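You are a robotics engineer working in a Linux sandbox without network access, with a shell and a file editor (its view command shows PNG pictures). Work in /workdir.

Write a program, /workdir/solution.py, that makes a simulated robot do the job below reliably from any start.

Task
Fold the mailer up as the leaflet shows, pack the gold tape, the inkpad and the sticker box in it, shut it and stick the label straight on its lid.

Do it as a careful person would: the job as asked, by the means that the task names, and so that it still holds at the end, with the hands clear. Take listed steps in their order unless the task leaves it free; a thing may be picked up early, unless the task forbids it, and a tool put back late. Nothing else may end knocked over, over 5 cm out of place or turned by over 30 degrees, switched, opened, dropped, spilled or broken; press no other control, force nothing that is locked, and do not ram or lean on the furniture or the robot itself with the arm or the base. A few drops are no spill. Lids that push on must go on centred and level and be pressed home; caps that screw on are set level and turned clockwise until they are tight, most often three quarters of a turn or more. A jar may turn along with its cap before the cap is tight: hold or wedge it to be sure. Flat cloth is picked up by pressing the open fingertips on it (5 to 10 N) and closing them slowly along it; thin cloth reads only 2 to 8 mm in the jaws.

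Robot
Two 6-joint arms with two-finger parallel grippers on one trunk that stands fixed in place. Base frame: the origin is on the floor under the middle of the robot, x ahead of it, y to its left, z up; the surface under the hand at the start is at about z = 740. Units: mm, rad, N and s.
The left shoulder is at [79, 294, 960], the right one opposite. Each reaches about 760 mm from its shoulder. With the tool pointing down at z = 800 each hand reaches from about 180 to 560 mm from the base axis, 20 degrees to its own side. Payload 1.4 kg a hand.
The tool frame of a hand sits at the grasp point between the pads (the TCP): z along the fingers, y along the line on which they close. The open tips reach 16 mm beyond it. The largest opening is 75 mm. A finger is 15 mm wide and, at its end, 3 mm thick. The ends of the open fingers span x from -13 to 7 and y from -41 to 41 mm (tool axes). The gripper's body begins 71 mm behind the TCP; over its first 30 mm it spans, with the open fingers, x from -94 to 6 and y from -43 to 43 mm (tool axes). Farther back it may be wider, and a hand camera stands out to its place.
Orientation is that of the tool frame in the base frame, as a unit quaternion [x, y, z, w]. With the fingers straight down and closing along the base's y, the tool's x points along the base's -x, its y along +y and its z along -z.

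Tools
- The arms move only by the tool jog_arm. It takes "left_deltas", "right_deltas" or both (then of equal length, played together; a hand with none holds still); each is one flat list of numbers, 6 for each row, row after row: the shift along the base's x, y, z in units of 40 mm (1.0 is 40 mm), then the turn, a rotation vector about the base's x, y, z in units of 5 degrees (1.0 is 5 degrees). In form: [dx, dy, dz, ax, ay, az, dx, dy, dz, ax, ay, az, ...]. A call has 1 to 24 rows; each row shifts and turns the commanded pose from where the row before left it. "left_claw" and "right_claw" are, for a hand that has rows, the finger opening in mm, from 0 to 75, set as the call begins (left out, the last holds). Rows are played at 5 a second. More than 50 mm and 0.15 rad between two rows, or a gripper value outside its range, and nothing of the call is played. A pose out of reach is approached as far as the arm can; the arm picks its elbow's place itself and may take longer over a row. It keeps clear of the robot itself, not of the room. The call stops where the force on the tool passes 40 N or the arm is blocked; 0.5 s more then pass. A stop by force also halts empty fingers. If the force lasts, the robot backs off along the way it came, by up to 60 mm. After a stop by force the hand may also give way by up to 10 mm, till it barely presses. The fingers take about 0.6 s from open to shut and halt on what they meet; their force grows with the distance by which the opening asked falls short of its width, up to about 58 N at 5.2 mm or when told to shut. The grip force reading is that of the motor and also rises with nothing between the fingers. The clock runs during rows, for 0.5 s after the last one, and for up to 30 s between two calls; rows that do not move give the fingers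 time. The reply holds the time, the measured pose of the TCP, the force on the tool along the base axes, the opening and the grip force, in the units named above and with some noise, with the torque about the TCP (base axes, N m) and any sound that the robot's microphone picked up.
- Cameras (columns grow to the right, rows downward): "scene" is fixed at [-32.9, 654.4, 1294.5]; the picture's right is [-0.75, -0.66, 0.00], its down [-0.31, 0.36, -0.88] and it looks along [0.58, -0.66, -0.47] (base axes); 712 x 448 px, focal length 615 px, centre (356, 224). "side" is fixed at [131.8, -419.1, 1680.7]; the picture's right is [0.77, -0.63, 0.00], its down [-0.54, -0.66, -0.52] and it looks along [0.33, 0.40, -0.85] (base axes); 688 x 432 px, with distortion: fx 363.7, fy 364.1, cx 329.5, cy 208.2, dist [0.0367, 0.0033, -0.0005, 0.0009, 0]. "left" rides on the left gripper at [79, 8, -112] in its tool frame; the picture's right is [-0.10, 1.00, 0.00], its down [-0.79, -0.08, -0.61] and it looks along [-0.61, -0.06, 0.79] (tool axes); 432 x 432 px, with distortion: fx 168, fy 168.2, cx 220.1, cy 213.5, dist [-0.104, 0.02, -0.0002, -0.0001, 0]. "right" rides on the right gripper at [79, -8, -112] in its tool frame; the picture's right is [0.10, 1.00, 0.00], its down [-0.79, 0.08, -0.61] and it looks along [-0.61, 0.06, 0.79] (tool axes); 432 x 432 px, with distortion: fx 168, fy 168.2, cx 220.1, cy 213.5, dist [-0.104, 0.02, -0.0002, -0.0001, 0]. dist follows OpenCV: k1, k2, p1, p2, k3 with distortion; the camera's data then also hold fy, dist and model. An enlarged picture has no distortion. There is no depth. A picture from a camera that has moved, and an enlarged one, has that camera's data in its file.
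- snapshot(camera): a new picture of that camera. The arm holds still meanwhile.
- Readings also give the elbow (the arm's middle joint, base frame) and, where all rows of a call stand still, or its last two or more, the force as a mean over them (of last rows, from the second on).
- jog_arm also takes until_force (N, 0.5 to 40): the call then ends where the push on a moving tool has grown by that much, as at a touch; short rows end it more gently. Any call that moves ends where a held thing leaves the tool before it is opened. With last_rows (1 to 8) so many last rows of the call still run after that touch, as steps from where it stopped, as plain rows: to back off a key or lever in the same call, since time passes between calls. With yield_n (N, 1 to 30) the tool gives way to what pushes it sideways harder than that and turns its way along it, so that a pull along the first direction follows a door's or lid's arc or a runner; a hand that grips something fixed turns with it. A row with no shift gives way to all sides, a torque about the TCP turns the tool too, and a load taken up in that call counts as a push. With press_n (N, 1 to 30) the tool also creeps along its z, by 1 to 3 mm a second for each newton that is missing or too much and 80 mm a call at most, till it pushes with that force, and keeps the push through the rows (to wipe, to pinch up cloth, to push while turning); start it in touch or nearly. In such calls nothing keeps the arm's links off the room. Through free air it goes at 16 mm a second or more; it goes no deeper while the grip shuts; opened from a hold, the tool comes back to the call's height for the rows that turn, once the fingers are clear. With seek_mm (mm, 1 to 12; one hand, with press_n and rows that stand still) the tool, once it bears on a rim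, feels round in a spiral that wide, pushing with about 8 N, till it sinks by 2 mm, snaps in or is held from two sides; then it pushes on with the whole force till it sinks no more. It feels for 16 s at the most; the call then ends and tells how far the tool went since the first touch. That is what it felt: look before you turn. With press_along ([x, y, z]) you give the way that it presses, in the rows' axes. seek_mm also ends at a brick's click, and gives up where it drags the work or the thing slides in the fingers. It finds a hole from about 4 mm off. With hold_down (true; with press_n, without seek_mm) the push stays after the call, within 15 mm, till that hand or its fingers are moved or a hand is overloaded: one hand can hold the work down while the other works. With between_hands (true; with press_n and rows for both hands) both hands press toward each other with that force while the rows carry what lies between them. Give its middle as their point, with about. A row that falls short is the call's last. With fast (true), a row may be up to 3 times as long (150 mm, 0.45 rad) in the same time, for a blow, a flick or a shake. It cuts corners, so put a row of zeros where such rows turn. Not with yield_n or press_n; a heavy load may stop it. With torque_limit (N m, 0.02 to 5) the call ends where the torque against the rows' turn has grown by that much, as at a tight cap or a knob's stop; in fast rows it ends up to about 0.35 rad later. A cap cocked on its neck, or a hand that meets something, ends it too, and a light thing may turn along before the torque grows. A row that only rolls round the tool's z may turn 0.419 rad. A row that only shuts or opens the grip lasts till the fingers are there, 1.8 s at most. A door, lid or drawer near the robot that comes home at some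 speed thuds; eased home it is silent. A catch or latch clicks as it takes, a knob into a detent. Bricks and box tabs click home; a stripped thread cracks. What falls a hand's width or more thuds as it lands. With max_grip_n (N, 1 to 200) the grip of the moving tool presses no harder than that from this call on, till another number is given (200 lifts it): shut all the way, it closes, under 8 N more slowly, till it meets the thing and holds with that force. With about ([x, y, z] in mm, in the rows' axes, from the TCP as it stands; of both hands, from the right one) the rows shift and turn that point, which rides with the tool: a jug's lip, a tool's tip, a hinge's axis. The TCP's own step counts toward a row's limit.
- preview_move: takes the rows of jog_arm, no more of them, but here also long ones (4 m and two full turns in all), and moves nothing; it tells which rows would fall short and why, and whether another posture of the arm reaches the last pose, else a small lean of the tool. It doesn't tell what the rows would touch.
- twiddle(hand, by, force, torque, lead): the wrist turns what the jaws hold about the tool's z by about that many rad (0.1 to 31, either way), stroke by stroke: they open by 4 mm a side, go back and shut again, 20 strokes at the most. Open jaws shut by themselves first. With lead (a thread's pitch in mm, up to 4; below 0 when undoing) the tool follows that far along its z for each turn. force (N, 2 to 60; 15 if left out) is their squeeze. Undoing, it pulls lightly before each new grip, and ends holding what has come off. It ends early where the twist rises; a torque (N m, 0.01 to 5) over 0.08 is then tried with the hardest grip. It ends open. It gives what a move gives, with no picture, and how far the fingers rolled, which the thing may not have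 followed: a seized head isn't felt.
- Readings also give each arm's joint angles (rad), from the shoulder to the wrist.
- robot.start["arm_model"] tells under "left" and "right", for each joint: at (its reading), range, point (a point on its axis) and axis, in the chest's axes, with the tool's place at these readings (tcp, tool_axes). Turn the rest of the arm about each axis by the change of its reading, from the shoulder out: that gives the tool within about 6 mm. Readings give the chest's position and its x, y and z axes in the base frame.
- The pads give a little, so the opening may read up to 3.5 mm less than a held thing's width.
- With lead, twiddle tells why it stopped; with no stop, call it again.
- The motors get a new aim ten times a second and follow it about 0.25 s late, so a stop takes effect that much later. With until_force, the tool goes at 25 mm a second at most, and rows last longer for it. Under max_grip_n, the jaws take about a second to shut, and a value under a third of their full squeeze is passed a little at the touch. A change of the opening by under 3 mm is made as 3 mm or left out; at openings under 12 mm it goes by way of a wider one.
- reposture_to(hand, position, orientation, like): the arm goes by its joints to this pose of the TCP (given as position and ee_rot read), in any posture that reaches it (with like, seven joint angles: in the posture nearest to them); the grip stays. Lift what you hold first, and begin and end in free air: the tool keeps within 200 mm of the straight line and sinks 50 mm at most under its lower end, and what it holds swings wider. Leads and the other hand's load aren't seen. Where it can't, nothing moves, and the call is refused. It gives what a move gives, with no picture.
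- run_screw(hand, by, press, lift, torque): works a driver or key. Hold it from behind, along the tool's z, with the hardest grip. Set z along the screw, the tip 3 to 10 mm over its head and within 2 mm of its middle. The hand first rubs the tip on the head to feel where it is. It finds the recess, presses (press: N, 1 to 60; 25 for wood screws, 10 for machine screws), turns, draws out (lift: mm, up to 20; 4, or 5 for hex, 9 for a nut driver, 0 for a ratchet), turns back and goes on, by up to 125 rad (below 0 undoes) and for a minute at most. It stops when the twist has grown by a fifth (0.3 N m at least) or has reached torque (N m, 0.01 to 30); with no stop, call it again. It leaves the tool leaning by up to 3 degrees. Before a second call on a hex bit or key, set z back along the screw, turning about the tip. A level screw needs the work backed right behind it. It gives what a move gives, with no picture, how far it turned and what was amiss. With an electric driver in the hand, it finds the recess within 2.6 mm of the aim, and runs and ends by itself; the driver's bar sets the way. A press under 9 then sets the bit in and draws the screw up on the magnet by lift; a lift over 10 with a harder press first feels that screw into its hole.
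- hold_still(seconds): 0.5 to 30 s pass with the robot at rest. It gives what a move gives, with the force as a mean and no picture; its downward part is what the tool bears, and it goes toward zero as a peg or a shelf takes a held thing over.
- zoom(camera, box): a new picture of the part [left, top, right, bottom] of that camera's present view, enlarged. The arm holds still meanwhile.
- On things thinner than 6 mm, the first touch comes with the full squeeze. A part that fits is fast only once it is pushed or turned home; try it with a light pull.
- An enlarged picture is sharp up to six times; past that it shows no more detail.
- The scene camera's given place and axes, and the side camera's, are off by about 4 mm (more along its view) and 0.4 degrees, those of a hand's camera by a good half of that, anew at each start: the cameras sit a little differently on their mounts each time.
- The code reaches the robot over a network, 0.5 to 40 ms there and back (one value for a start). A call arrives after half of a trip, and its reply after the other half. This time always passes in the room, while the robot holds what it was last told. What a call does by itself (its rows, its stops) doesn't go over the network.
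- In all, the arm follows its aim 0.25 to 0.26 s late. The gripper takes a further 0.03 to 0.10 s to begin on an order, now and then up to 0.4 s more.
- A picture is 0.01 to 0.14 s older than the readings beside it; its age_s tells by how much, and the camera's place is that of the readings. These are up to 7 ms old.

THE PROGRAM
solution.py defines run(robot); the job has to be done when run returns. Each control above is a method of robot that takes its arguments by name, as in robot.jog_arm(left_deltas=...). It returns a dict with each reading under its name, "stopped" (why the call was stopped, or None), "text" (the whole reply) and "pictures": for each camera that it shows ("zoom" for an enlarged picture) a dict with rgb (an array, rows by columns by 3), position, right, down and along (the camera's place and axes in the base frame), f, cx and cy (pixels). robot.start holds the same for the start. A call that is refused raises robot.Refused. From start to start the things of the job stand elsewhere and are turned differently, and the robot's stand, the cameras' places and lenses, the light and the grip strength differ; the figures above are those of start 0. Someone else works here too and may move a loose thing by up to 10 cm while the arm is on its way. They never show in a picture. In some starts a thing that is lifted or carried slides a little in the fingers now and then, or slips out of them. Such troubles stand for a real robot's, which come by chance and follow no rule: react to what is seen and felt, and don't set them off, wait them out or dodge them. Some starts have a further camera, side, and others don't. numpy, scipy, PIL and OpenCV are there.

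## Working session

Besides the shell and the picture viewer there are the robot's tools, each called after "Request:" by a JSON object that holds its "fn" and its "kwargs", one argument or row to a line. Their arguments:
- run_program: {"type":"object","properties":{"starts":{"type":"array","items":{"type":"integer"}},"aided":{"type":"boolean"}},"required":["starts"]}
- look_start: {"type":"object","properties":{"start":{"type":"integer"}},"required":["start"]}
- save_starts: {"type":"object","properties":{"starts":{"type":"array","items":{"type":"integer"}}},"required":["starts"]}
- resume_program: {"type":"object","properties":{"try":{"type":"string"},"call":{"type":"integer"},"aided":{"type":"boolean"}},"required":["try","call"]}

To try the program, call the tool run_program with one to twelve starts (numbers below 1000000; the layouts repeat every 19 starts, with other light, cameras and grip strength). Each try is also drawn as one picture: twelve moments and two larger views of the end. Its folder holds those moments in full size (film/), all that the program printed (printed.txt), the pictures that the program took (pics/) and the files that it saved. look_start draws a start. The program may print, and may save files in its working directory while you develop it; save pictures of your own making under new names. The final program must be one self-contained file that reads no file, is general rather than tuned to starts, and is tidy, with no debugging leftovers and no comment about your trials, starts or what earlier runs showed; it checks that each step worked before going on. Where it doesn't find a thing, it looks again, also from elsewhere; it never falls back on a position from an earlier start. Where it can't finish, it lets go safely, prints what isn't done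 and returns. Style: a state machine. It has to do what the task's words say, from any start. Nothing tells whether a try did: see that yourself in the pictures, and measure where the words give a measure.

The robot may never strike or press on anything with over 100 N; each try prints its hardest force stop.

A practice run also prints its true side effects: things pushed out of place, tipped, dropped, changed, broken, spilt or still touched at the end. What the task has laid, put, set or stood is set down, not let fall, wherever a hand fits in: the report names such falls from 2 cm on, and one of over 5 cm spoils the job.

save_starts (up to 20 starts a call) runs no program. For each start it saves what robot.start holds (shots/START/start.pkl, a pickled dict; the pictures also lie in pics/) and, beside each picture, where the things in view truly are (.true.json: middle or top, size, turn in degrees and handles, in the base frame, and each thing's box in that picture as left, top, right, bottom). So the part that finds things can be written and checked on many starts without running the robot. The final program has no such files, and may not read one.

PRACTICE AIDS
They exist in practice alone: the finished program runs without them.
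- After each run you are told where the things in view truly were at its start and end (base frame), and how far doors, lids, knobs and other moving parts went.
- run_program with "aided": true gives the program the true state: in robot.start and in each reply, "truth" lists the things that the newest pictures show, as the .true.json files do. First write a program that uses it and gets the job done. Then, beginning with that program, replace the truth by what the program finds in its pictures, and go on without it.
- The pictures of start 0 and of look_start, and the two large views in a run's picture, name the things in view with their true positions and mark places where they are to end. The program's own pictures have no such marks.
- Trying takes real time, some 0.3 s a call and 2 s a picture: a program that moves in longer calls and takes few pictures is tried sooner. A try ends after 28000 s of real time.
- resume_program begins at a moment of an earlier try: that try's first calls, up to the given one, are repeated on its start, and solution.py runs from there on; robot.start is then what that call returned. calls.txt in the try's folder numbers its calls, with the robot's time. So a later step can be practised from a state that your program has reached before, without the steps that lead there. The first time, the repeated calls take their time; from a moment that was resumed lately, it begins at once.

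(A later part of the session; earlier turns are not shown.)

```bash
cd /workdir; cat src/g_bench.py src/j_main.py exp/common.py exp/e1.py
```

```text
# ---------------------------------------------------------------- finding things and placing the blank

GOODS = {"gold tape": 40, "inkpad": 34, "sticker box": 44}      # their widths
GOODS_HEIGHT = 16
SURE = 0.25                     # how well a thing's silhouette has to fit
MIDDLE, GYRATION = vec(45, 0, 0), 118           # of the flat blank
PUSH_SPOTS = [(-102.3, 28, 180), (-102.3, 76, 180), (-72, 134.7, 90), (-47, 176, 177), (-30, 197.5, 90), (30, 197.5, 90),
              (47, 176, 3), (72, 134.7, 90), (165, 121.1, 90), (187, 104, 19), (218, 74.5, 90), (247, 42, 0), (247, 8, 0)]
Shove = namedtuple("Shove", "spot inward motions")


def shoves():
    """How the blank slides, step by step, when a fingertip pushes at a spot of its edge."""
    for x, y, facing in PUSH_SPOTS:
        for side in (1, -1):
            spot, inward = vec(x, side * y, 0), turn(side * facing * DEG * Z) @ -X
            for skew in (-18, 0, 18):
                way = turn(skew * DEG * Z) @ inward
                spin = cross(spot - MIDDLE, way) / GYRATION ** 2
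                scale = 14 / np.linalg.norm(way + cross(spin, spot - MIDDLE))
                step = shifted(about(MIDDLE, scale * spin), scale * way)
                yield Shove(spot, inward, np.array([np.linalg.matrix_power(step, k) for k in range(11)]))


SHOVES = list(shoves())


class Bench(Hands):
    """Finds the things on the table and pushes the blank to where both hands can work on it."""

    def hover(self, arm, point, yaw=0, back=0, out=0):
        """Brings an open hand to about some place in free air."""
        def keys_for(*place):
            return [Key(frame(place, pointing(arm.side * yaw, (-back, arm.side * out))), 75)]

        options = around((np.clip(point[0], 300, 540), 35, 3, 1), (point[1], 35, 1, 1), (point[2], 25, 0, 2))
        self.reach(self.room.choose(arm, keys_for, options, others=self.room.other(arm), enough=12))

    def park(self, arm):
        """Takes a hand right out of the way."""
        self.let_go(arm)
        self.hover(arm, carry(self.room.blocks["board"].frame, [-90, arm.side * 380, 200]), -55)

    def find_board(self, views):
        board, fit = FIGURES["board"].find(views, (440, 0, BOARD_TOP), 250, 0, 20)
        if fit < SURE:
            raise Trouble("the board is not in sight")
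        self.room.blocks.update(board=Block(board @ frame(-6 * Z), (370, 800, 12), 3),
                                table=Block(board @ frame([150, 0, -32]), (700, 1600, 40), 3),
                                leaflet=Block(board @ frame([245, 0, -12], turn(20 * DEG * Y)) @ frame([50, 0, 150]), (100, 800, 340), 0))
        return board

    def find(self, name, views, near, reach):
        """Looks for the label or one of the goods round a point, and notes where it is."""
        level = BOARD_TOP + GOODS_HEIGHT if name in GOODS else LABEL_TOP
        place, fit = FIGURES[name].find(views, (*near[:2], level), reach)
        self.found(name, views, near, reach, place, fit)  #DEV
        found = fit > (0.6 if name in GOODS else 0.8) - 0.15 * (reach < 50)
        if found and name in GOODS:
            place[2, 3] = BOARD_TOP + GOODS_HEIGHT / 2
            self.room.blocks[name] = Block(place, (GOODS[name], GOODS[name], GOODS_HEIGHT), 2)
        elif found:
            self.room.blocks.update(label=Block(place, (56, 85, 2), 6), feeder=Block(place @ frame([58, 0, -38]), (122, 120, 75), 4))
        return found

    def seek(self, arm, names):
        """Looks over the board from one place after another till some things are found."""
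        board, names = self.room.blocks["board"].frame, list(names)
        for x, y, yaw in ((-20, 260, 0), (20, 150, 35), (-30, 390, -45), (-120, 220, 0), (-40, 30, 0)):
            self.hover(arm, carry(board, [x, arm.side * y, 175]), yaw, 27)
            near = carry(board, [20, arm.side * 200, 0])
            views = [self.close_up(arm.name, carry(board, [50, arm.side * min(y + 80, 270), 30]), 280)]
            names = [name for name in names if not self.find(name, views, near, 260)]
            if not names:
                return
        raise Trouble("the %s is not in sight" % names[0])

    def survey(self):
        """Finds everything, and calibrates the arms and their cameras on the blank's outline."""
        if self.failures["survey"]:
            for arm in self.rig.arms:
                self.hover(arm, vec(380 + 50 * self.failures["survey"], arm.side * 240, 980), -30)
        views = [self.view(camera) for camera in ("scene", "left", "right")]
        blank, fit = FIGURES["blank"].find(views, self.find_board(views)[:3, 3], 250)
        if fit < SURE:
            raise Trouble("the blank is not in sight")
        self.belief.reset("place", (*blank[:2, 3], heading(blank) / DEG), (12, 12, 3))
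        middle = np.clip(carry(blank, MIDDLE), (400, -80, 0), (500, 100, 999))
        for k, (x, y, *stance) in enumerate([(-85, 120, -25, 0, 0), (-25, 110, -60, 0, 20), (-105, 120, 10, 15, 15)]):
            for arm in sorted(self.rig.arms, key=lambda arm: arm.side * (arm.goal()[1, 3] - middle[1])):
                self.hover(arm, middle + [x, arm.side * y, 95], *stance)
                if k == 0:
                    self.view(arm.name, [95, 110, 345, 300]).find_fingers()
            views = [self.close_up("scene", middle, 290), self.view("left"), self.view("right")]
            self.before(views)  #DEV
            fit = self.mailer.match(views)
            self.report(views, fit)  #DEV
        if fit < 0.4:
            raise Trouble("the blank is not where it was seen")
        self.seek(self.left, GOODS)
        self.seek(self.right, ["label"])
        self.find_board([self.view(camera) for camera in ("scene", "left", "right")])

    def plan_shove(self, arm, shove):
        """A closed hand, pressed lightly on the board, pushes the blank along by its edge."""
        base = self.mailer.frame
        track = [carry(base @ motion, shove.spot - 2.2 * shove.inward) for motion in shove.motions]
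        first, inward = track[0] - 10 * base[:3, :3] @ shove.inward, (base @ shove.motions[len(track) // 2])[:3, :3] @ shove.inward
        steps = [(first + 14 * Z, 0 * Z), (first - Z, 0 * Z), (first - Z, -3 * Z)]
        steps += [(b - Z, 2 * unit(b - a) - 3 * Z) for a, b in zip([first] + track, track)]
        steps += [(track[-1] - 3 * inward, 0 * Z), (track[-1] - 6 * inward + 35 * Z, 0 * Z)]

        def keys_for(yaw, lean):
            axes = pointing(yaw, lean * unit((arm.points[0] - first)[:2]))
            return [Key(frame(point, axes) @ frame(np.clip(60 * axes[2, 0], -6, 6) * X), 0, push) for point, push in steps]

        across, ahead = (np.arctan2(*way[1::-1]) / DEG for way in (inward, first - arm.points[0]))
        options = [(abs(off) / 30 + abs(wrapped(across + half + off - ahead, 360)) / 90 + abs(lean) / 12, (across + half + off, lean))
                   for half in (-90, 90) for off in (0, -20, 20) for lean in (-16, -8, 0, 8, 15, 22, 28)]
        return self.room.choose(arm, keys_for, sorted(options), ("board", *PANELS), enough=6)

    def first_shove(self, goal, barred):
        """The first of a few pushes that bring the blank to a goal without running it into things."""
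        board, rim = self.room.blocks["board"], np.vstack([points[cut][::7] for points, _, cut in RIMS.values()])
        grid = lattice((0, 1000, 201), (-700, 700, 281), (BOARD_TOP, BOARD_TOP, 1)).reshape(281, 201, 3)
        firm, loose = (np.min([self.room.blocks[name].distances(grid) for name in names], 0) for names in (("feeder", "leaflet"), GOODS))
        inside = (board.half - abs(carry(inverse(board.frame), grid)))[..., :2].min(-1)
        stretch = np.min([abs(np.linalg.norm((grid - arm.points[0])[..., :2], axis=-1) - 410) for arm in self.rig.arms], 0)
        rim_cost = 3 * np.maximum(12 - firm, 0) + 0.7 * np.maximum(8 - loose, 0)
        tip_cost = 1e4 * ((inside < 6) | (firm < 55) | (loose < 18) | (stretch > 185) | (grid[..., 0] < 200)) + np.maximum(stretch - 110, 0) / 8

        def at(chart, frames, points):
            cells = np.clip(((frames[..., :2, :3] @ points[..., None])[..., 0] + frames[..., :2, 3] + [0, 700]) / 5 + 0.5, 0, [200, 280])
            return chart[cells[..., 1].astype(int), cells[..., 0].astype(int)]

        motions = np.array([shove.motions for shove in SHOVES])
        tips = np.array([[shove.spot - (2 if k else 12) * shove.inward for k in range(11)] for shove in SHOVES])
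        frames, costs, firsts, best = self.mailer.frame[None], np.zeros(1), None, (np.inf, None)
        for _ in range(7):
            after = frames[:, None, None] @ motions
            steps = 10 + at(rim_cost, after[..., None, :, :], rim).max(-1) + at(tip_cost, after, tips) + 1e4 * (at(inside, after, MIDDLE) < 90)
            if firsts is None:
                steps[:, barred] = 1e4
            total = costs[:, None, None] + 70 + np.cumsum(steps, -1)
            total[..., 0] = np.inf
            rest = inverse(goal) @ after
            miss = np.linalg.norm(rest[..., :3, :3] @ MIDDLE + rest[..., :3, 3] - MIDDLE, axis=-1) + 170 * abs(
                np.arctan2(rest[..., 1, 0], rest[..., 0, 0]))
            keep = np.unravel_index(np.argsort(total + 2.6 * miss, None)[:70], miss.shape)
            frames, costs, firsts = after[keep], total[keep], np.transpose(keep[1:]) if firsts is None else firsts[keep[0]]
            best = min(best, *zip(costs + 8 * miss[keep], map(tuple, firsts)))
        log('shove plan %.0f' % best[0], SHOVES[best[1][0]].spot, best[1][1])  #DEV
        return best[1]

    def shove(self, goal):
        """Pushes the blank one stroke toward a goal."""
        barred, plans = [], []
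        while not any(plan.merit > -1 for plan in plans):
            if len(barred) > 12:
                raise Trouble("the blank cannot be pushed into place")
            number, steps = self.first_shove(goal, barred)
            shove, plans = SHOVES[number]._replace(motions=SHOVES[number].motions[:steps + 1]), []
            barred.append(number)
            for arm in self.rig.arms:
                with suppress(Trouble):
                    plans.append(self.plan_shove(arm, shove))
        arm = max(plans, key=lambda plan: plan.merit).arm
        other = self.rig.other(arm)
        self.park(other)
        plan = self.approach(lambda: self.plan_shove(arm, shove), other)
        self.rig.settle(arm, within=2.5, tries=2)
        self.follow(plan, plan.keys[1:2], 25)
        low = self.touch_down(plan, plan.keys[2])
        self.follow(plan, [key._replace(frame=shifted(key.frame, -low * Z)) for key in plan.keys[3:-2]], 45, 1)
        self.follow(plan, plan.keys[-2:], 45)
        after = self.mailer.frame @ shove.motions[-1]
        self.belief.reset("place", (*after[:2, 3], heading(after) / DEG), 2)
        log('expect', self.belief['place'])  #DEV
        self.look(arm, other, slid=4 + 2 * steps)


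# ---------------------------------------------------------------- the state machine

State = namedtuple("State", "action following fallback creases", defaults=((),))
TRIES = 4


class Job(Finishing):
    """Goes from state to state. After trouble it lets go, looks again and takes up the work at a fallback state."""

    def states(self):
        """For each state: what it does, which comes next, which after trouble, and the creases that it bends."""
        left, right = self.rig.arms
        return {"survey": State(self.survey, "arrange", "survey"),
                "arrange": State(self.arrange, "raise walls", "arrange"),
                "raise walls": State(self.raise_walls, "front wall", "arrange", ["front", "back"]),
                "front wall": State(self.set_front, "back wall", "front wall", ["front"]),
                "back wall": State(self.set_back, "left ears", "back wall", ["back"]),
                "left ears": State(partial(self.fold_ears, left), "left wall", "left ears", ears_of(left)),
                "left wall": State(partial(self.roll, left), "left tab", "left ears", strip_of(left)),
                "left tab": State(partial(self.latch, left), "right ears", "left ears", strip_of(left)),
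                "right ears": State(partial(self.fold_ears, right), "right wall", "right ears", ears_of(right)),
                "right wall": State(partial(self.roll, right), "right tab", "right ears", strip_of(right)),
                "right tab": State(partial(self.latch, right), "turn box", "right ears", strip_of(right)),
                "turn box": State(self.turn_box, "first good", "turn box"),
                "first good": State(self.pack, "second good", "first good"),
                "second good": State(self.pack, "third good", "second good"),
                "third good": State(self.pack, "left wing", "third good"),
                "left wing": State(partial(self.fold_wing, left), "right wing", "left wing", ["left wing"]),
                "right wing": State(partial(self.fold_wing, right), "place box", "right wing", ["right wing"]),
                "place box": State(self.place_box, "flap", "place box"),
                "flap": State(self.twist_flap, "lid", "place box", ["flap"]),
                "lid": State(self.shut, "peel label", "left wing", ["flap", "lid"]),
                "peel label": State(self.peel_label, "stick label", "peel label"),
                "stick label": State(self.stick_label, "done", "stick label")}

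    def recover(self, creases):
        """Lets go of the card, takes both hands aside and looks at the mailer anew."""
        for arm in self.rig.arms:
            with suppress(Trouble):
                self.rig.press(arm, np.zeros(3), rows=2)
                if not arm.cargo:
                    self.rig.grip(arm, max(arm.width + 12, 30) if arm.width < 50 else arm.claw, max_grip_n=200)
                self.rig.withdraw(arm, 35, 5, 60)
        self.mailer.expect("back", self.mailer.angle("back") + self.mailer.angle("floor"), 5)
        self.mailer.expect("floor", 0, 0.5)
        if "feeder" in self.room.blocks:
            for arm in self.rig.arms:
                with suppress(Trouble):
                    self.stand_by(arm)
            for name in creases:                                # they have sprung back, or were left half bent
                self.mailer.expect(name, 0.6 * self.mailer.angle(name) + 5, 22)
            self.look(*self.rig.arms, slid=15)

    def work(self, name="survey"):
        states = self.states()
        while name != "done":
            state = states[name]
            if self.entering(name): return  #DEV
            try:
                state.action()
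                name = state.following
            except (Trouble, self.robot.Refused) as trouble:
                print("%s: %s" % (name, trouble))
                log('TROUBLE', trace())  #DEV
                self.recover(state.creases)
                self.failures[name] += 1
                if self.failures[name] == TRIES:
                    print("Not done: " + ", ".join(list(states)[list(states).index(name):]))
                    return
                name = state.fallback


def run(robot):
    Job(robot).work()


class Lab(Job):
    def truth(s):
        T, A = truth_of(s.robot.truth); m = T.get('mailer')
        return A, m and vec(*m['centre'], wrapped(m['yaw'] + 90, 360), m['tilt'])
    def S(s, tag, arm=None, sync=False, p=(0, 0, 40), rad=200):
        if arm and not isinstance(arm, str): s.view(arm.name)
        else:
            cam = arm or ('side' if 'side' in s.fixed else 'scene'); v = s.fixed[cam]; P = carry(s.mailer.frame, p); u = v.project(P); h = v.focal[0] * rad / np.linalg.norm(P - v.eye)
            s.view(cam, np.r_[np.maximum(u - [h, h * .63], 0), np.minimum(u + [h, h * .63], v.size)])
        A, m = s.truth()
        log('#%d' % s.robot.n, tag, s.brief(A), m)
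        if sync:
            for n, a in A.items(): s.mailer.expect(n, a, .5)
            if m is not None: s.belief.reset('place', m[[0, 1, 3]], .5)
        return A
    LOUD = 0
    def before(s, views):
        keep = [v.rgb for v in views]
        for v in views: v.rgb = v.rgb.astype('u1')
        dump((views, s.mailer, s.robot.truths[-len(views):]), f'v{s.robot.n}.pkl')
        for v, k in zip(views, keep): v.rgb = k
    def report(s, views, seen):
        s.robot.truth = sum(s.robot.truths[-len(views):], [])
        A, m = s.truth()
        log('#%d' % s.robot.n, 'saw', '%.2f' % seen, s.brief(A), ' '.join(f'{SHORT[n]}={a:.0f}({s.mailer.angle(n):.0f})' for n, a in A.items() if abs(s.mailer.angle(n) - a) > 3.5), *(['at', s.belief['place']] if m is None else ['at', m[[0, 1, 3]], 'err', s.belief['place'] - m[[0, 1, 3]]]))
    def brief(s, A):
        old = s.__dict__.setdefault('told', {}); new = {n: a for n, a in A.items() if abs(a - old.get(n, 0)) > 2}; old.update(new)
        return ' '.join(f'{SHORT[n]}={a:.0f}' for n, a in new.items())
    def W(s, a, level=0):
        M = inverse(s.mailer.frame)
        if level <= s.LOUD: log('    ', a.name[0], (M @ a.hand())[:3, 3].round(), 'miss', (M[:3, :3] @ (a.hand()[:3, 3] - a.goal()[:3, 3])).round(), 'F', a.force.round(), 'w', a.width)
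    def L(s, tag, arm):
        for c in ('scene', 'side')[:1 + ('side' in s.fixed)]: s.close_up(c, arm.hand()[:3, 3] + 20 * X, 90)
        s.robot.truth = sum(s.robot.truths[-2:], []); T, A = truth_of(s.robot.truth)
        log('#%d' % s.robot.n, tag, *[vec(*t['centre'], t['yaw'], *t['foot_top_z'][:2 * (n == 'label')]) for n, t in T.items() if 'label' in n], arm.hand()[:3, 3])
    STOP = None
    def entering(s, name):
        n = s.__dict__.setdefault('entries', Counter()); s.__dict__.setdefault('failures', Counter())
        s.mark(name.replace(' ', '_') + ('%d' % n[name] if n[name] else '')); n[name] += 1
        return name == s.STOP or sum(s.failures.values()) > 5 or s.robot.t > 1800
    def mark(s, name):
        dump((s, s.robot.n), f'ck_{name}.pkl'); log('==', name, s.robot.n, 't %.0f' % s.robot.t)
    def setup(s):
        for v in s.fixed.values(): v.rgb = None
    def found(s, name, views, near, reach, place, fit):
        T = truth_of(sum(s.robot.truths[-len(views):], []))[0]; t = T.get(name)
        keep = [v.rgb for v in views]
        for v in views: v.rgb = v.rgb.astype('u1')
        dump((name, views, near, reach, t), f'f{s.robot.n}{name[0]}.pkl')
        for v, k in zip(views, keep): v.rgb = k
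        log('#%d' % s.robot.n, name, '%.2f' % fit, vec(*(place[:2, 3] - t['centre'][:2]), wrapped(heading(place) / DEG - t['yaw'], 90) * (name[0] != 'g')) if t else place[:2, 3].round())


def run(robot):
    tap = Tap(robot)
    if RESUME: lab, tap.n = undump(zlib.decompress(base64.b64decode(RESUME)), tap)
    else: lab = Lab(tap); lab.setup()
    try:
        experiment(lab, lab.rig, lab.left, lab.right)
    except Exception:
        log(trace()); print(trace())


def why(s, plan, touch=()):
    q = None
    for k in plan.keys:
        q = plan.arm.solve(k.frame, q); S = Shape(plan.arm, q, k.width)
        d = sorted((round(S.distance(p, [j for j in range(10) if j != i])), SHORT[n], i) for n, p in s.room.card(k.angles).items() for i in range(10) if not (n in touch and i in FINGERTIPS))
        log(vec(*(k.angles or {}).values()).round(), carry(inverse(s.mailer.frame), k.frame[:3, 3]).round(), d[:3])
def experiment(s, rig, L, R):
    s.work()
```

```bash
cd /workdir; cat src/h_job.py
```

```text
# ---------------------------------------------------------------- the job

HOLD = 12                       # N with which the mailer is held down by its front wall


def strip_of(arm):
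    return [arm.name + " " + part for part in ("outer", "top", "inner")]


def ears_of(arm):
    return [arm.name + " " + part for part in ("front ear", "back ear")]


class Folding(Bench):
    """The steps that make a box of the blank."""

    @staticmethod
    def check_grip(arm):
        if arm.width < 1:
            raise Trouble("the card is not in the jaws")

    def check_angle(self, name, least):
        if self.mailer.angle(name) < least:
            raise Trouble("the crease of the %s stays at %.0f degrees" % (name, self.mailer.angle(name)))

    def front_key(self, arm, y, out, angle, tilt=0, push=(0, 0, 0), width=CARD):
        """The hand astride the front wall, with the wall and the floor at some angles."""
        angles = {"front": angle, "floor": tilt}
        t = self.pose(arm, self.spot(arm, "front", angles, -83, y), -90, 0, out, pitch=angle + tilt - 90)
        return Key(t, width, self.toward(arm, push), angles)

    def plan_hoist(self, arm, tilt):
        """Takes the front wall's raised edge and lifts the floor by it, as nearly upright as the arms' reach allows."""
        top = np.interp(self.belief["place"][0], (425, 470), (82, 62))

        def keys_for(y, out, angle):
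            aside = max(0, 51 * np.sin((angle - tilt) * DEG) - 31) * arm.side
            t = self.front_key(arm, y, out, angle - tilt, tilt).frame
            keys = [Key(t @ frame([0, -aside, 10 - back]), 75, angles={"floor": tilt}) for back in (40, 0)]
            for share, up in zip(np.linspace(0, 1, 7), np.linspace(3, top, 7)):
                push = 4 * (share > 0) * vec(np.sin(up * DEG), 0, np.cos(up * DEG))
                keys.append(self.front_key(arm, y, out, angle + share * (top + 13 - angle) - up, up, push, 0))
            return keys

        return self.room.choose(arm, keys_for, around((45, 12, 1, 2), (25, 6, 2, 2), (62, 5, 1, 3)), ("front",))

    def plan_raising(self, arm):
        works = [self.plan_flick(arm, 11), self.plan_flick(arm), self.plan_hoist(arm, 12)]
        nearer = np.interp(self.belief["place"][0], (425, 470), (0, 12))
        stances = around((103 - nearer, 4, 1, 2), (15, 15, 2, 3), (-90 + nearer, 10, 2, 2), (31, 6, 2, 2))
        return self.plan_hold(works, 70 - 2 * nearer, 20, stances)

    def well_placed(self):
        """Whether the blank faces the robot, with room on the board for a fingertip in front of it."""
        board, (x, y, yaw) = self.room.blocks["board"], self.belief["place"]
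        edge = carry(inverse(board.frame) @ self.mailer.frame, [-102.3, 50, 0])[0] + board.half[0]
        log('placed', self.belief["place"], 'edge %.0f' % edge)  #DEV
        with suppress(Trouble):
            return abs(wrapped(yaw, 360)) < 16 and edge > 6 and 318 < x < 495 - abs(y) / 3 and self.plan_raising(self.left).merit > -4.5

    def arrange(self):
        """Pushes the blank round till it faces the robot, within good reach."""
        board = self.room.blocks["board"].frame
        x, y, _ = carry(inverse(board), [400, 0, 0])
        goal = board @ frame([np.clip(x, -66, -7), np.clip(y, -45, 25), 6])
        for _ in range(14):
            if self.well_placed():
                return
            self.shove(goal)
        raise Trouble("the blank does not come into place")

    def raise_walls(self):
        """Gets hold of the front wall and works the creases of that and of the back wall loose."""
        arm, other = self.rig.arms
        self.stand_by(other)
        self.approach(lambda: self.plan_flick(arm))
        self.hold(self.approach(lambda: self.plan_raising(arm), arm))
        self.look(arm, scene=False)
        self.flick(arm)
        self.mailer.expect("floor", 13, 6)
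        self.look(arm, scene=False)
        plan = self.plan_hoist(arm, self.mailer.angle("floor"))
        self.reach(plan)
        self.follow(plan, plan.keys[1:2], 60)
        self.follow(plan, plan.keys[2:3], 15, 2)
        self.check_grip(arm)
        self.follow(plan, plan.keys[3:], 70, 1)
        self.robot.hold_still(seconds=5)
        self.follow(plan, [key._replace(push=0 * Z) for key in plan.keys[:1:-1] if key.angles["floor"] > 32], 90)
        self.mailer.expect("floor", 40, 6)
        self.stand_by(other)

        def crank(*angles):
            return [self.front_key(arm, *plan.option[:2], front, floor, vec(-1, 0, -3) * (floor <= 0), 0) for front, floor in angles]

        self.follow(plan, crank((45, 30), (68, 12)), 70)
        self.follow(plan, crank((85, 0), (100, -1)), 25, 1)
        for name, angle, spread in (("floor", 0, 1), ("back", 0.65 * (plan.keys[-1].angles["floor"] - 9), 8), ("front", 95, 4)):
            self.mailer.expect(name, angle, spread)
        self.belief.loosen("lid", 3)
        self.look(other, arm, slid=10)
        self.check_grip(arm)
        with self.mailer.supposing({"front": 70}):
            place = self.place_for(lambda: [self.hold_for_front(self.plan_front(arm)), self.hold_for_back(self.plan_back(arm))])[0]
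        self.belief.reset("place", place, 2)
        self.follow(plan, crank((100, -1), (112, -1)), 50)
        self.robot.hold_still(seconds=4)
        self.rig.move(arm, crank((70, 0))[0].frame, speed=60, push=0 * Z)
        self.ungrip(arm, 40)
        self.mailer.expect("front", 65, 8)
        self.look(arm, other, slid=6)

    def plan_front(self, arm):
        return self.plan_bend(arm, "front", (-90, 35), 230, [(-45, 15, 33)])

    def plan_back(self, arm, upright=92, cranks=4):
        """Sweeps the lid upright by its wing, grips that and cranks the back wall over."""
        start = self.mailer.angle("back")

        def keys_for(out, x, most):
            def key(angle, width, push=(0, 0, 0), away=0):
                cock = max(0, 92 - angle)
                point = self.spot(arm, "back", {"back": angle}, x, 100)
                t = self.pose(arm, point, -90, 0, out, pitch=90 - angle - cock)
                aside = (196 - x) * np.sin(cock * DEG) - width / 2 + away if width else 0
                return Key(t @ frame(arm.side * aside * Y), width, self.toward(arm, push), {"back": min(angle, LIMIT)})

            keys = [key(start, 75, away=10)] + [key(a, 75) for a in np.linspace(start, upright, 4)] + [key(upright, 0)]
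            keys.insert(0, keys[0]._replace(frame=shifted(keys[0].frame, self.toward(arm, (0, 45, 15)))))
            return keys + [key(a, 0, (-1, 0, -4)) for a in np.linspace(105, most, cranks)]

        return self.room.choose(arm, keys_for, around((30, 5, 1, 4), (172, 10, 2, 0), (143, 7, 3, 0)), ("lid", "flap", arm.name + " wing"), enough=4)

    def hold_for_front(self, plan):
        return self.plan_hold([plan], 26, 22, around((24, 4, 1, 1), (35, 12, 3, 2), (-100, 10, 1, 4), (41, 5, 3, 1)))

    def hold_for_back(self, plan):
        sweep = plan._replace(keys=plan.keys[:7], shapes=plan.shapes[:7])
        return self.plan_hold([sweep], 30, 14, around((-5, 5, 1, 1), (69, 9, 5, 1), (-90, 15, 1, 1), (35, 6, 3, 1)))

    def plan_overbend(self, arm):
        """Presses on the back wall while that leans over the floor."""
        def keys_for(y, yaw, out):
            t = self.against(self.pose(arm, self.spot(arm, "back", {}, 94, y, 0), yaw, 0, out), 0, "back", {})[0]
            return [Key(shifted(t, up * Z), 0, self.toward(arm, push * vec(-0.34, 0, -0.94))) for up, push in ((20, 0), (0, 0), (0, 16))]

        options = around((50, 8, 2, 3), (-70, 20, 2, 2), (15, 5, 2, 3))
        return self.room.choose(arm, keys_for, options, ("back", "lid"), self.room.other(arm))

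    def set_front(self):
        """Overbends the front wall, so that it stays upright."""
        arm = self.left
        plan = self.approach(lambda: self.plan_front(arm))
        self.hold(self.hold_for_front(plan))
        self.look(arm, scene=False)
        plan = self.plan_front(arm)
        self.reach(plan)
        self.bend(plan, "front", 146, 18)
        self.rig.withdraw(arm, 40)
        for hand in self.rig.arms:
            self.mailer.expect(hand.name + " front ear", -6, 6)
        self.look(arm, slid=3)
        self.check_angle("front", 73)

    def set_back(self):
        """Overbends the back wall, so that it stays upright."""
        arm, other = self.rig.arms
        plan = self.plan_back(arm)
        self.reach(plan)
        self.let_go(other)
        self.hold(self.hold_for_back(plan))
        self.follow(plan, plan.keys[1:6], 70, 1)
        self.follow(plan, plan.keys[6:7], 45, 2)
        self.let_go(other)
        self.mailer.expect("back", 92, 4)
        self.stand_by(other)
        self.follow(plan, plan.keys[7:], 70, 1)
        self.mailer.expect("back", 135, 5)
        self.mailer.expect("lid", 8, 4)
        self.look(other, slid=6)
        over = self.plan_overbend(other)
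        self.reach(over)
        self.follow(over, over.keys[1:2], 30)
        self.rig.press(other, over.keys[2].push, rows=6)
        self.robot.hold_still(seconds=7)
        self.S('overbent', other)  #DEV
        self.stand_by(other)
        self.follow(plan, [key._replace(push=0.5 * key.push) for key in plan.keys[-2:6:-1]], 50)
        self.rig.grip(arm, 75, 6)
        self.rig.withdraw(arm, 70)
        for name, angle, spread in (("back", 86, 6), ("lid", 0, 4), ("left back ear", -10, 10), ("right back ear", -10, 10)):
            self.mailer.expect(name, angle, spread)
        self.look(other, arm, slid=10)
        self.check_angle("back", 74)

    def place_for(self, plan_works, yaw=0):
        """A place of the mailer that suits some pieces of work, and the space that they take up there."""
        place = self.room.best_place(plan_works, around((405, 25, 4, 3), (20, 30, 4, 6), (yaw, 12, 1, 1)))
        with self.mailer.supposing({"place": place}):
            return place, sum((work.shapes for work in plan_works()), [])

    def take_along(self, arm, keys_for, options, touch, place, others):
        """Grips the card, slides it to a place and holds it down there, clear of some other shapes."""
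        now = self.mailer.frame
        options = [(cost, option) for cost, option in options if self.room.spare(arm, keys_for(*option)[:2], touch)[0] > 1]
        with self.mailer.supposing({"place": place}):
            plan = self.room.choose(arm, keys_for, options, touch, others, enough=5)
            keys = [key._replace(frame=now @ inverse(self.mailer.frame) @ key.frame) for key in plan.keys[:3]]
        self.reach(plan._replace(keys=keys))
        self.follow(plan, keys[1:2], 60)
        self.follow(plan, keys[2:], 60, 3)
        self.check_grip(arm)
        self.follow(plan, plan.keys[2:3], 50)
        self.follow(plan, [plan.keys[3]._replace(push=-2 * Z)], 15)
        self.rig.press(arm, plan.keys[3].push)
        self.belief.reset("place", place, [2, 2, 1])
        return plan

    def grip_front(self, arm, place, others=()):
        angle, held = self.mailer.angle("front"), 91 if self.latched else 87

        def keys_for(y, out):
            key = self.front_key(arm, y, out, angle, width=36)
            return [key._replace(frame=key.frame @ frame(-45 * Z)), key, key._replace(width=0),
                    self.front_key(arm, y, out, held, 0, (0, 0, -HOLD), 0),
                    self.front_key(arm, y, out, held - 8, 8 if self.latched else 11, (0, 0, 1), 0)]

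        plan = self.take_along(arm, keys_for, around((50, 8, 2, 2), (25, 5, 3, 4)), ("front",), place, others)
        self.mailer.expect("front", min(held, 90), 2)
        return plan

    def ungrip(self, arm, width=36, away=55):
        if arm.push.any():
            self.rig.press(arm, np.zeros(3), rows=2)
        self.rig.grip(arm, width)
        self.rig.withdraw(arm, away)

    def plan_ear(self, arm, which):
        name = "%s %s ear" % (arm.name, which)
        if which == "front":
            return self.plan_bend(arm, name, (-75, 119), 55, [(-5, 3, 31), (52, 5, 32), (58, 4, 31)])
        return self.plan_bend(arm, name, (74, 120), 55, [(21, 3, 36), (50, 12, 35), (72, 17, 34), (60, 30, 39)])

    def fold_ear(self, arm, which, force):
        plan = self.plan_ear(arm, which)
        self.reach(plan)
        self.bend(plan, "%s %s ear" % (arm.name, which), 115 + 5 * force, force)
        self.rig.withdraw(arm, 45)

    def side_key(self, arm, x, back, y, z, width, out=0, push=(0, 0, 0), angles=(90, 90, 90)):
        """The hand at a side wall, its jaws closing across that."""
        t = self.pose(arm, vec(x, y, z), 0, 0, out) @ frame(axes=turn(-back * DEG * Y))
        return Key(t, width, self.toward(arm, push), dict(zip(strip_of(arm), angles)))

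    def plan_sweep(self, arm):
        """Gets under a side strip and sweeps it up and over the ears."""
        strip = strip_of(arm)

        def keys_for(x, first, back):
            keys = [self.side_key(arm, x, first, y, z, 0, 44, angles=(a, 0, 0)) for y, z, a in ((214, 16, 0), (208, 4, 0), (186, 4, 6))]
            for a, b, out, width in ((15, 0, 44, 0), (30, 0, 41, 0), (50, 0, 34, 0), (70, 0, 25, 0), (90, 0, 17, 0),
                                     (91, 22, 14, 28), (91, 46, 14, 56), (91, 70, 17, 56), (91, 92, 20, 56)):
                angles = dict(zip(strip, (a, b, 0)))
                _, y, z = self.spot(arm, strip[2], angles, x, 176, 0)
                way = min(a + 1.3 * b, 175) * DEG
                key = self.side_key(arm, x, np.interp(a, (15, 90), (first, back)), y, z, width, out,
                                    (2.3 if b else 1.3) * vec(0, -np.sin(way), np.cos(way)), (a, b, 0))
                keys.append(key._replace(frame=self.against(key.frame, 0, strip[2], angles)[0] @ frame(arm.side * width / 2 * Y)))
            return keys + [self.side_key(arm, x, back, 74, 44, 40, 19, (0, -0.5, -2.5), (90, 80, 20)),
                           self.side_key(arm, x, back, 82, 40, 22, 12, (0, 0, -4), (90, 80, 45))]

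        return self.room.choose(arm, keys_for, around((-14, 6, 2, 1), (12, 7, 1, 2), (24, 4, 2, 3)), ("board", *strip, *ears_of(arm)), enough=5)

    def plan_latch(self, arm):
        """Pushes the inner wall down with the open fingers, pinches it home and rocks its tab into the slot."""
        def keys_for(x, back):
            keys = [self.side_key(arm, x, back, *rest) for rest in (
                (82, 41, 22, 12, (0, 0, -4), (90, 88, 35)), (83, 30, 22, 5, (0, 0, -4), (90, 90, 55)),
                (80, 12, 30, 0, (0, 0, -1), (90, 90, 62)), (87.6, 13, 0))]
            corner = carry(self.mailer.frame, [0, arm.side * 90, 52])
            return keys + [keys[-1]._replace(frame=about(corner, self.toward(arm, X) * arm.side * rock * DEG) @ keys[-1].frame,
                                             push=-10 * Z) for rock in (0, 10, 21)]

        return self.room.choose(arm, keys_for, around((-14, 6, 2, 1), (24, 4, 2, 3)),
                                ("board", "floor", *strip_of(arm), *ears_of(arm)), enough=3)

    def seat(self, arm):
        """Presses on top of a side wall, so that its tab goes all the way in."""
        def keys_for(x, out, back):
            return [Key(self.pose(arm, vec(x, 87, z), -90, back, out), 24, -push * Z) for z, push in ((68, 0), (55, 1), (52, 16))]

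        plan = self.room.choose(arm, keys_for, around((-8, 6, 2, 1), (0, 5, 1, 2), (0, 4, 0, 2)), (*strip_of(arm), *ears_of(arm)),
                                self.room.other(arm), enough=5)
        self.reach(plan)
        self.rig.settle(arm, within=1.5, tries=2)
        self.follow(plan, plan.keys[1:2], 25)
        self.follow(plan, plan.keys[2:], 4, 5)
        self.S('seated', arm)  #DEV
        self.let_go(arm)

    def gauge(self, names, point, *arms):
        """Measures the angles of some small panels in enlarged pictures of a point of the mailer."""
        views = [self.close_up(arm.name, carry(self.mailer.frame, point), 75) for arm in arms]
        self.before(views)  #DEV
        for name in names:
            angle, merit = self.mailer.gauge(views, name, 0, 120)
            if merit > 0.06:
                self.mailer.expect(name, angle, 3)
            log('gauge', name, angle, '%.2f' % merit, 'true', truth_of(sum(self.robot.truths[-4:], []))[1].get(name))  #DEV

    def fold_ears(self, arm):
        """With the other hand holding the front wall, bends both ears of one side in."""
        def plan_works():
            works = [self.plan_ear(arm, "back"), self.plan_ear(arm, "front")]
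            with self.mailer.supposing(dict.fromkeys(ears_of(arm), 88)):
                return works + [self.plan_sweep(arm), self.plan_latch(arm)._replace(shapes=[])]

        other = self.rig.other(arm)
        self.stand_by(arm)
        self.holder = self.grip_front(other, *self.place_for(plan_works))
        self.reach(self.plan_ear(arm, "back"))
        self.look(arm, other, slid=4)
        for force in (5, 6.5, 8):
            slack = [which for which in ("back", "front") if self.mailer.angle("%s %s ear" % (arm.name, which)) < 78]
            if not slack:
                break
            for which in slack:
                self.fold_ear(arm, which, force)
            self.belief.loosen("back", 8)
            self.look(arm, other, slid=5)
            self.gauge(ears_of(arm), [0, arm.side * 95, 35], arm)
        for name in ears_of(arm):
            self.check_angle(name, 70)
        if not self.latched:                                    # bending its ear has pushed the back wall outward
            plan = self.plan_back(arm, 100, 0)
            self.reach(plan)
            self.follow(plan, plan.keys[1:6], 70, 3)
            self.S('righted', arm)  #DEV
            self.follow(plan, plan.keys[3:4], 30)
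            self.rig.withdraw(arm, 60)
            self.mailer.expect("back", 86, 4)

    def roll(self, arm):
        """Raises a side wall and rolls its inner wall over the ears."""
        other, holder = self.rig.other(arm), self.holder
        plan = self.plan_sweep(arm)
        self.reach(plan)
        self.follow(holder, holder.keys[4:], 30, 1)
        self.follow(plan, plan.keys[1:3], 30)
        self.S('under', arm)  #DEV
        self.follow(holder, [holder.keys[3]._replace(push=0 * Z)], 30)
        self.rig.press(other, -HOLD * Z)
        self.mailer.expect(arm.name + " outer", 5, 3)
        self.look(other, slid=4)
        plan = self.plan_sweep(arm)
        self.follow(plan, plan.keys[3:8], 50)
        self.follow(plan, plan.keys[8:12], 35, 1)
        self.S('astride', arm)  #DEV
        self.follow(plan, plan.keys[12:13], 20, 1)
        self.S('D', arm)  #DEV
        self.follow(plan, plan.keys[13:], 20, 12)
        self.S('E', arm)  #DEV
        for name, angle, spread in zip(strip_of(arm), (89, 92 if self.latched else 70, 40), (3, 8, 14)):
            self.mailer.expect(name, angle, spread)
        for name in ears_of(arm):
            self.mailer.expect(name, 90, 0.5)
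        self.ungrip(other)
        self.look(other, slid=6)
        log('back %.0f front %.0f' % (self.mailer.angle("back"), self.mailer.angle("front")))  #DEV
        if self.latched or self.mailer.angle("back") > 80:
            self.stand_by(other)
        else:
            prop = self.plan_back(other, 97, 0)
            self.reach(prop)
            self.follow(prop, prop.keys[1:6], 70)
            self.follow(prop, prop.keys[6:7], 45, 2)
            self.mailer.expect("back", 90, 3)
            self.belief.loosen("lid", 2)
            self.look(arm, slid=4)

    def latch(self, arm):
        """Locks the tab of a rolled side wall in its slot."""
        other = self.rig.other(arm)
        plan, clicks = self.plan_latch(arm), self.rig.clicks
        self.follow(plan, plan.keys[:2], 20, 8)
        self.S('forked', arm)  #DEV
        if gap(arm.hand(), arm.goal())[0] > 14:
            raise Trouble("the inner wall does not go down")
        for attempt in range(3):
            self.follow(plan, [plan.keys[2]._replace(frame=plan.keys[2 + bool(attempt)].frame)], 30, max_grip_n=200)
            self.follow(plan, plan.keys[3:4], 20, 3)
            self.S('pinched', arm)  #DEV
            self.follow(plan, plan.keys[4:], 35, 2, max_grip_n=22 + 6 * attempt)
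            self.S('rocked', arm)  #DEV
            self.rig.press(arm, np.zeros(3), rest=1)
            if self.rig.clicks > clicks:
                break
        self.rig.grip(arm, 50, max_grip_n=200)
        self.rig.move(arm, arm.goal() @ frame(-10 * Z), shifted(plan.keys[3].frame @ frame(-55 * Z), 10 * Z), speed=70)
        for name, angle in zip((*strip_of(arm), "front", "back"), (89.5, 88, 92, 88, 88)):
            self.mailer.expect(name, angle, 1.5)
        self.look(arm, slid=5)
        self.seat(arm)
        if not other.claw:
            self.ungrip(other, 60, 60)
        self.stand_by(arm)
        self.look(arm, other, slid=10)
        if self.rig.clicks == clicks:
            raise Trouble("the tab has not clicked")
        self.latched.append(arm.name)
        for name in (*strip_of(arm), *ears_of(arm)):
            self.mailer.lock(name, 89.5)
        for name in ("front", "back"):
            self.mailer.lock(name, 89)
```

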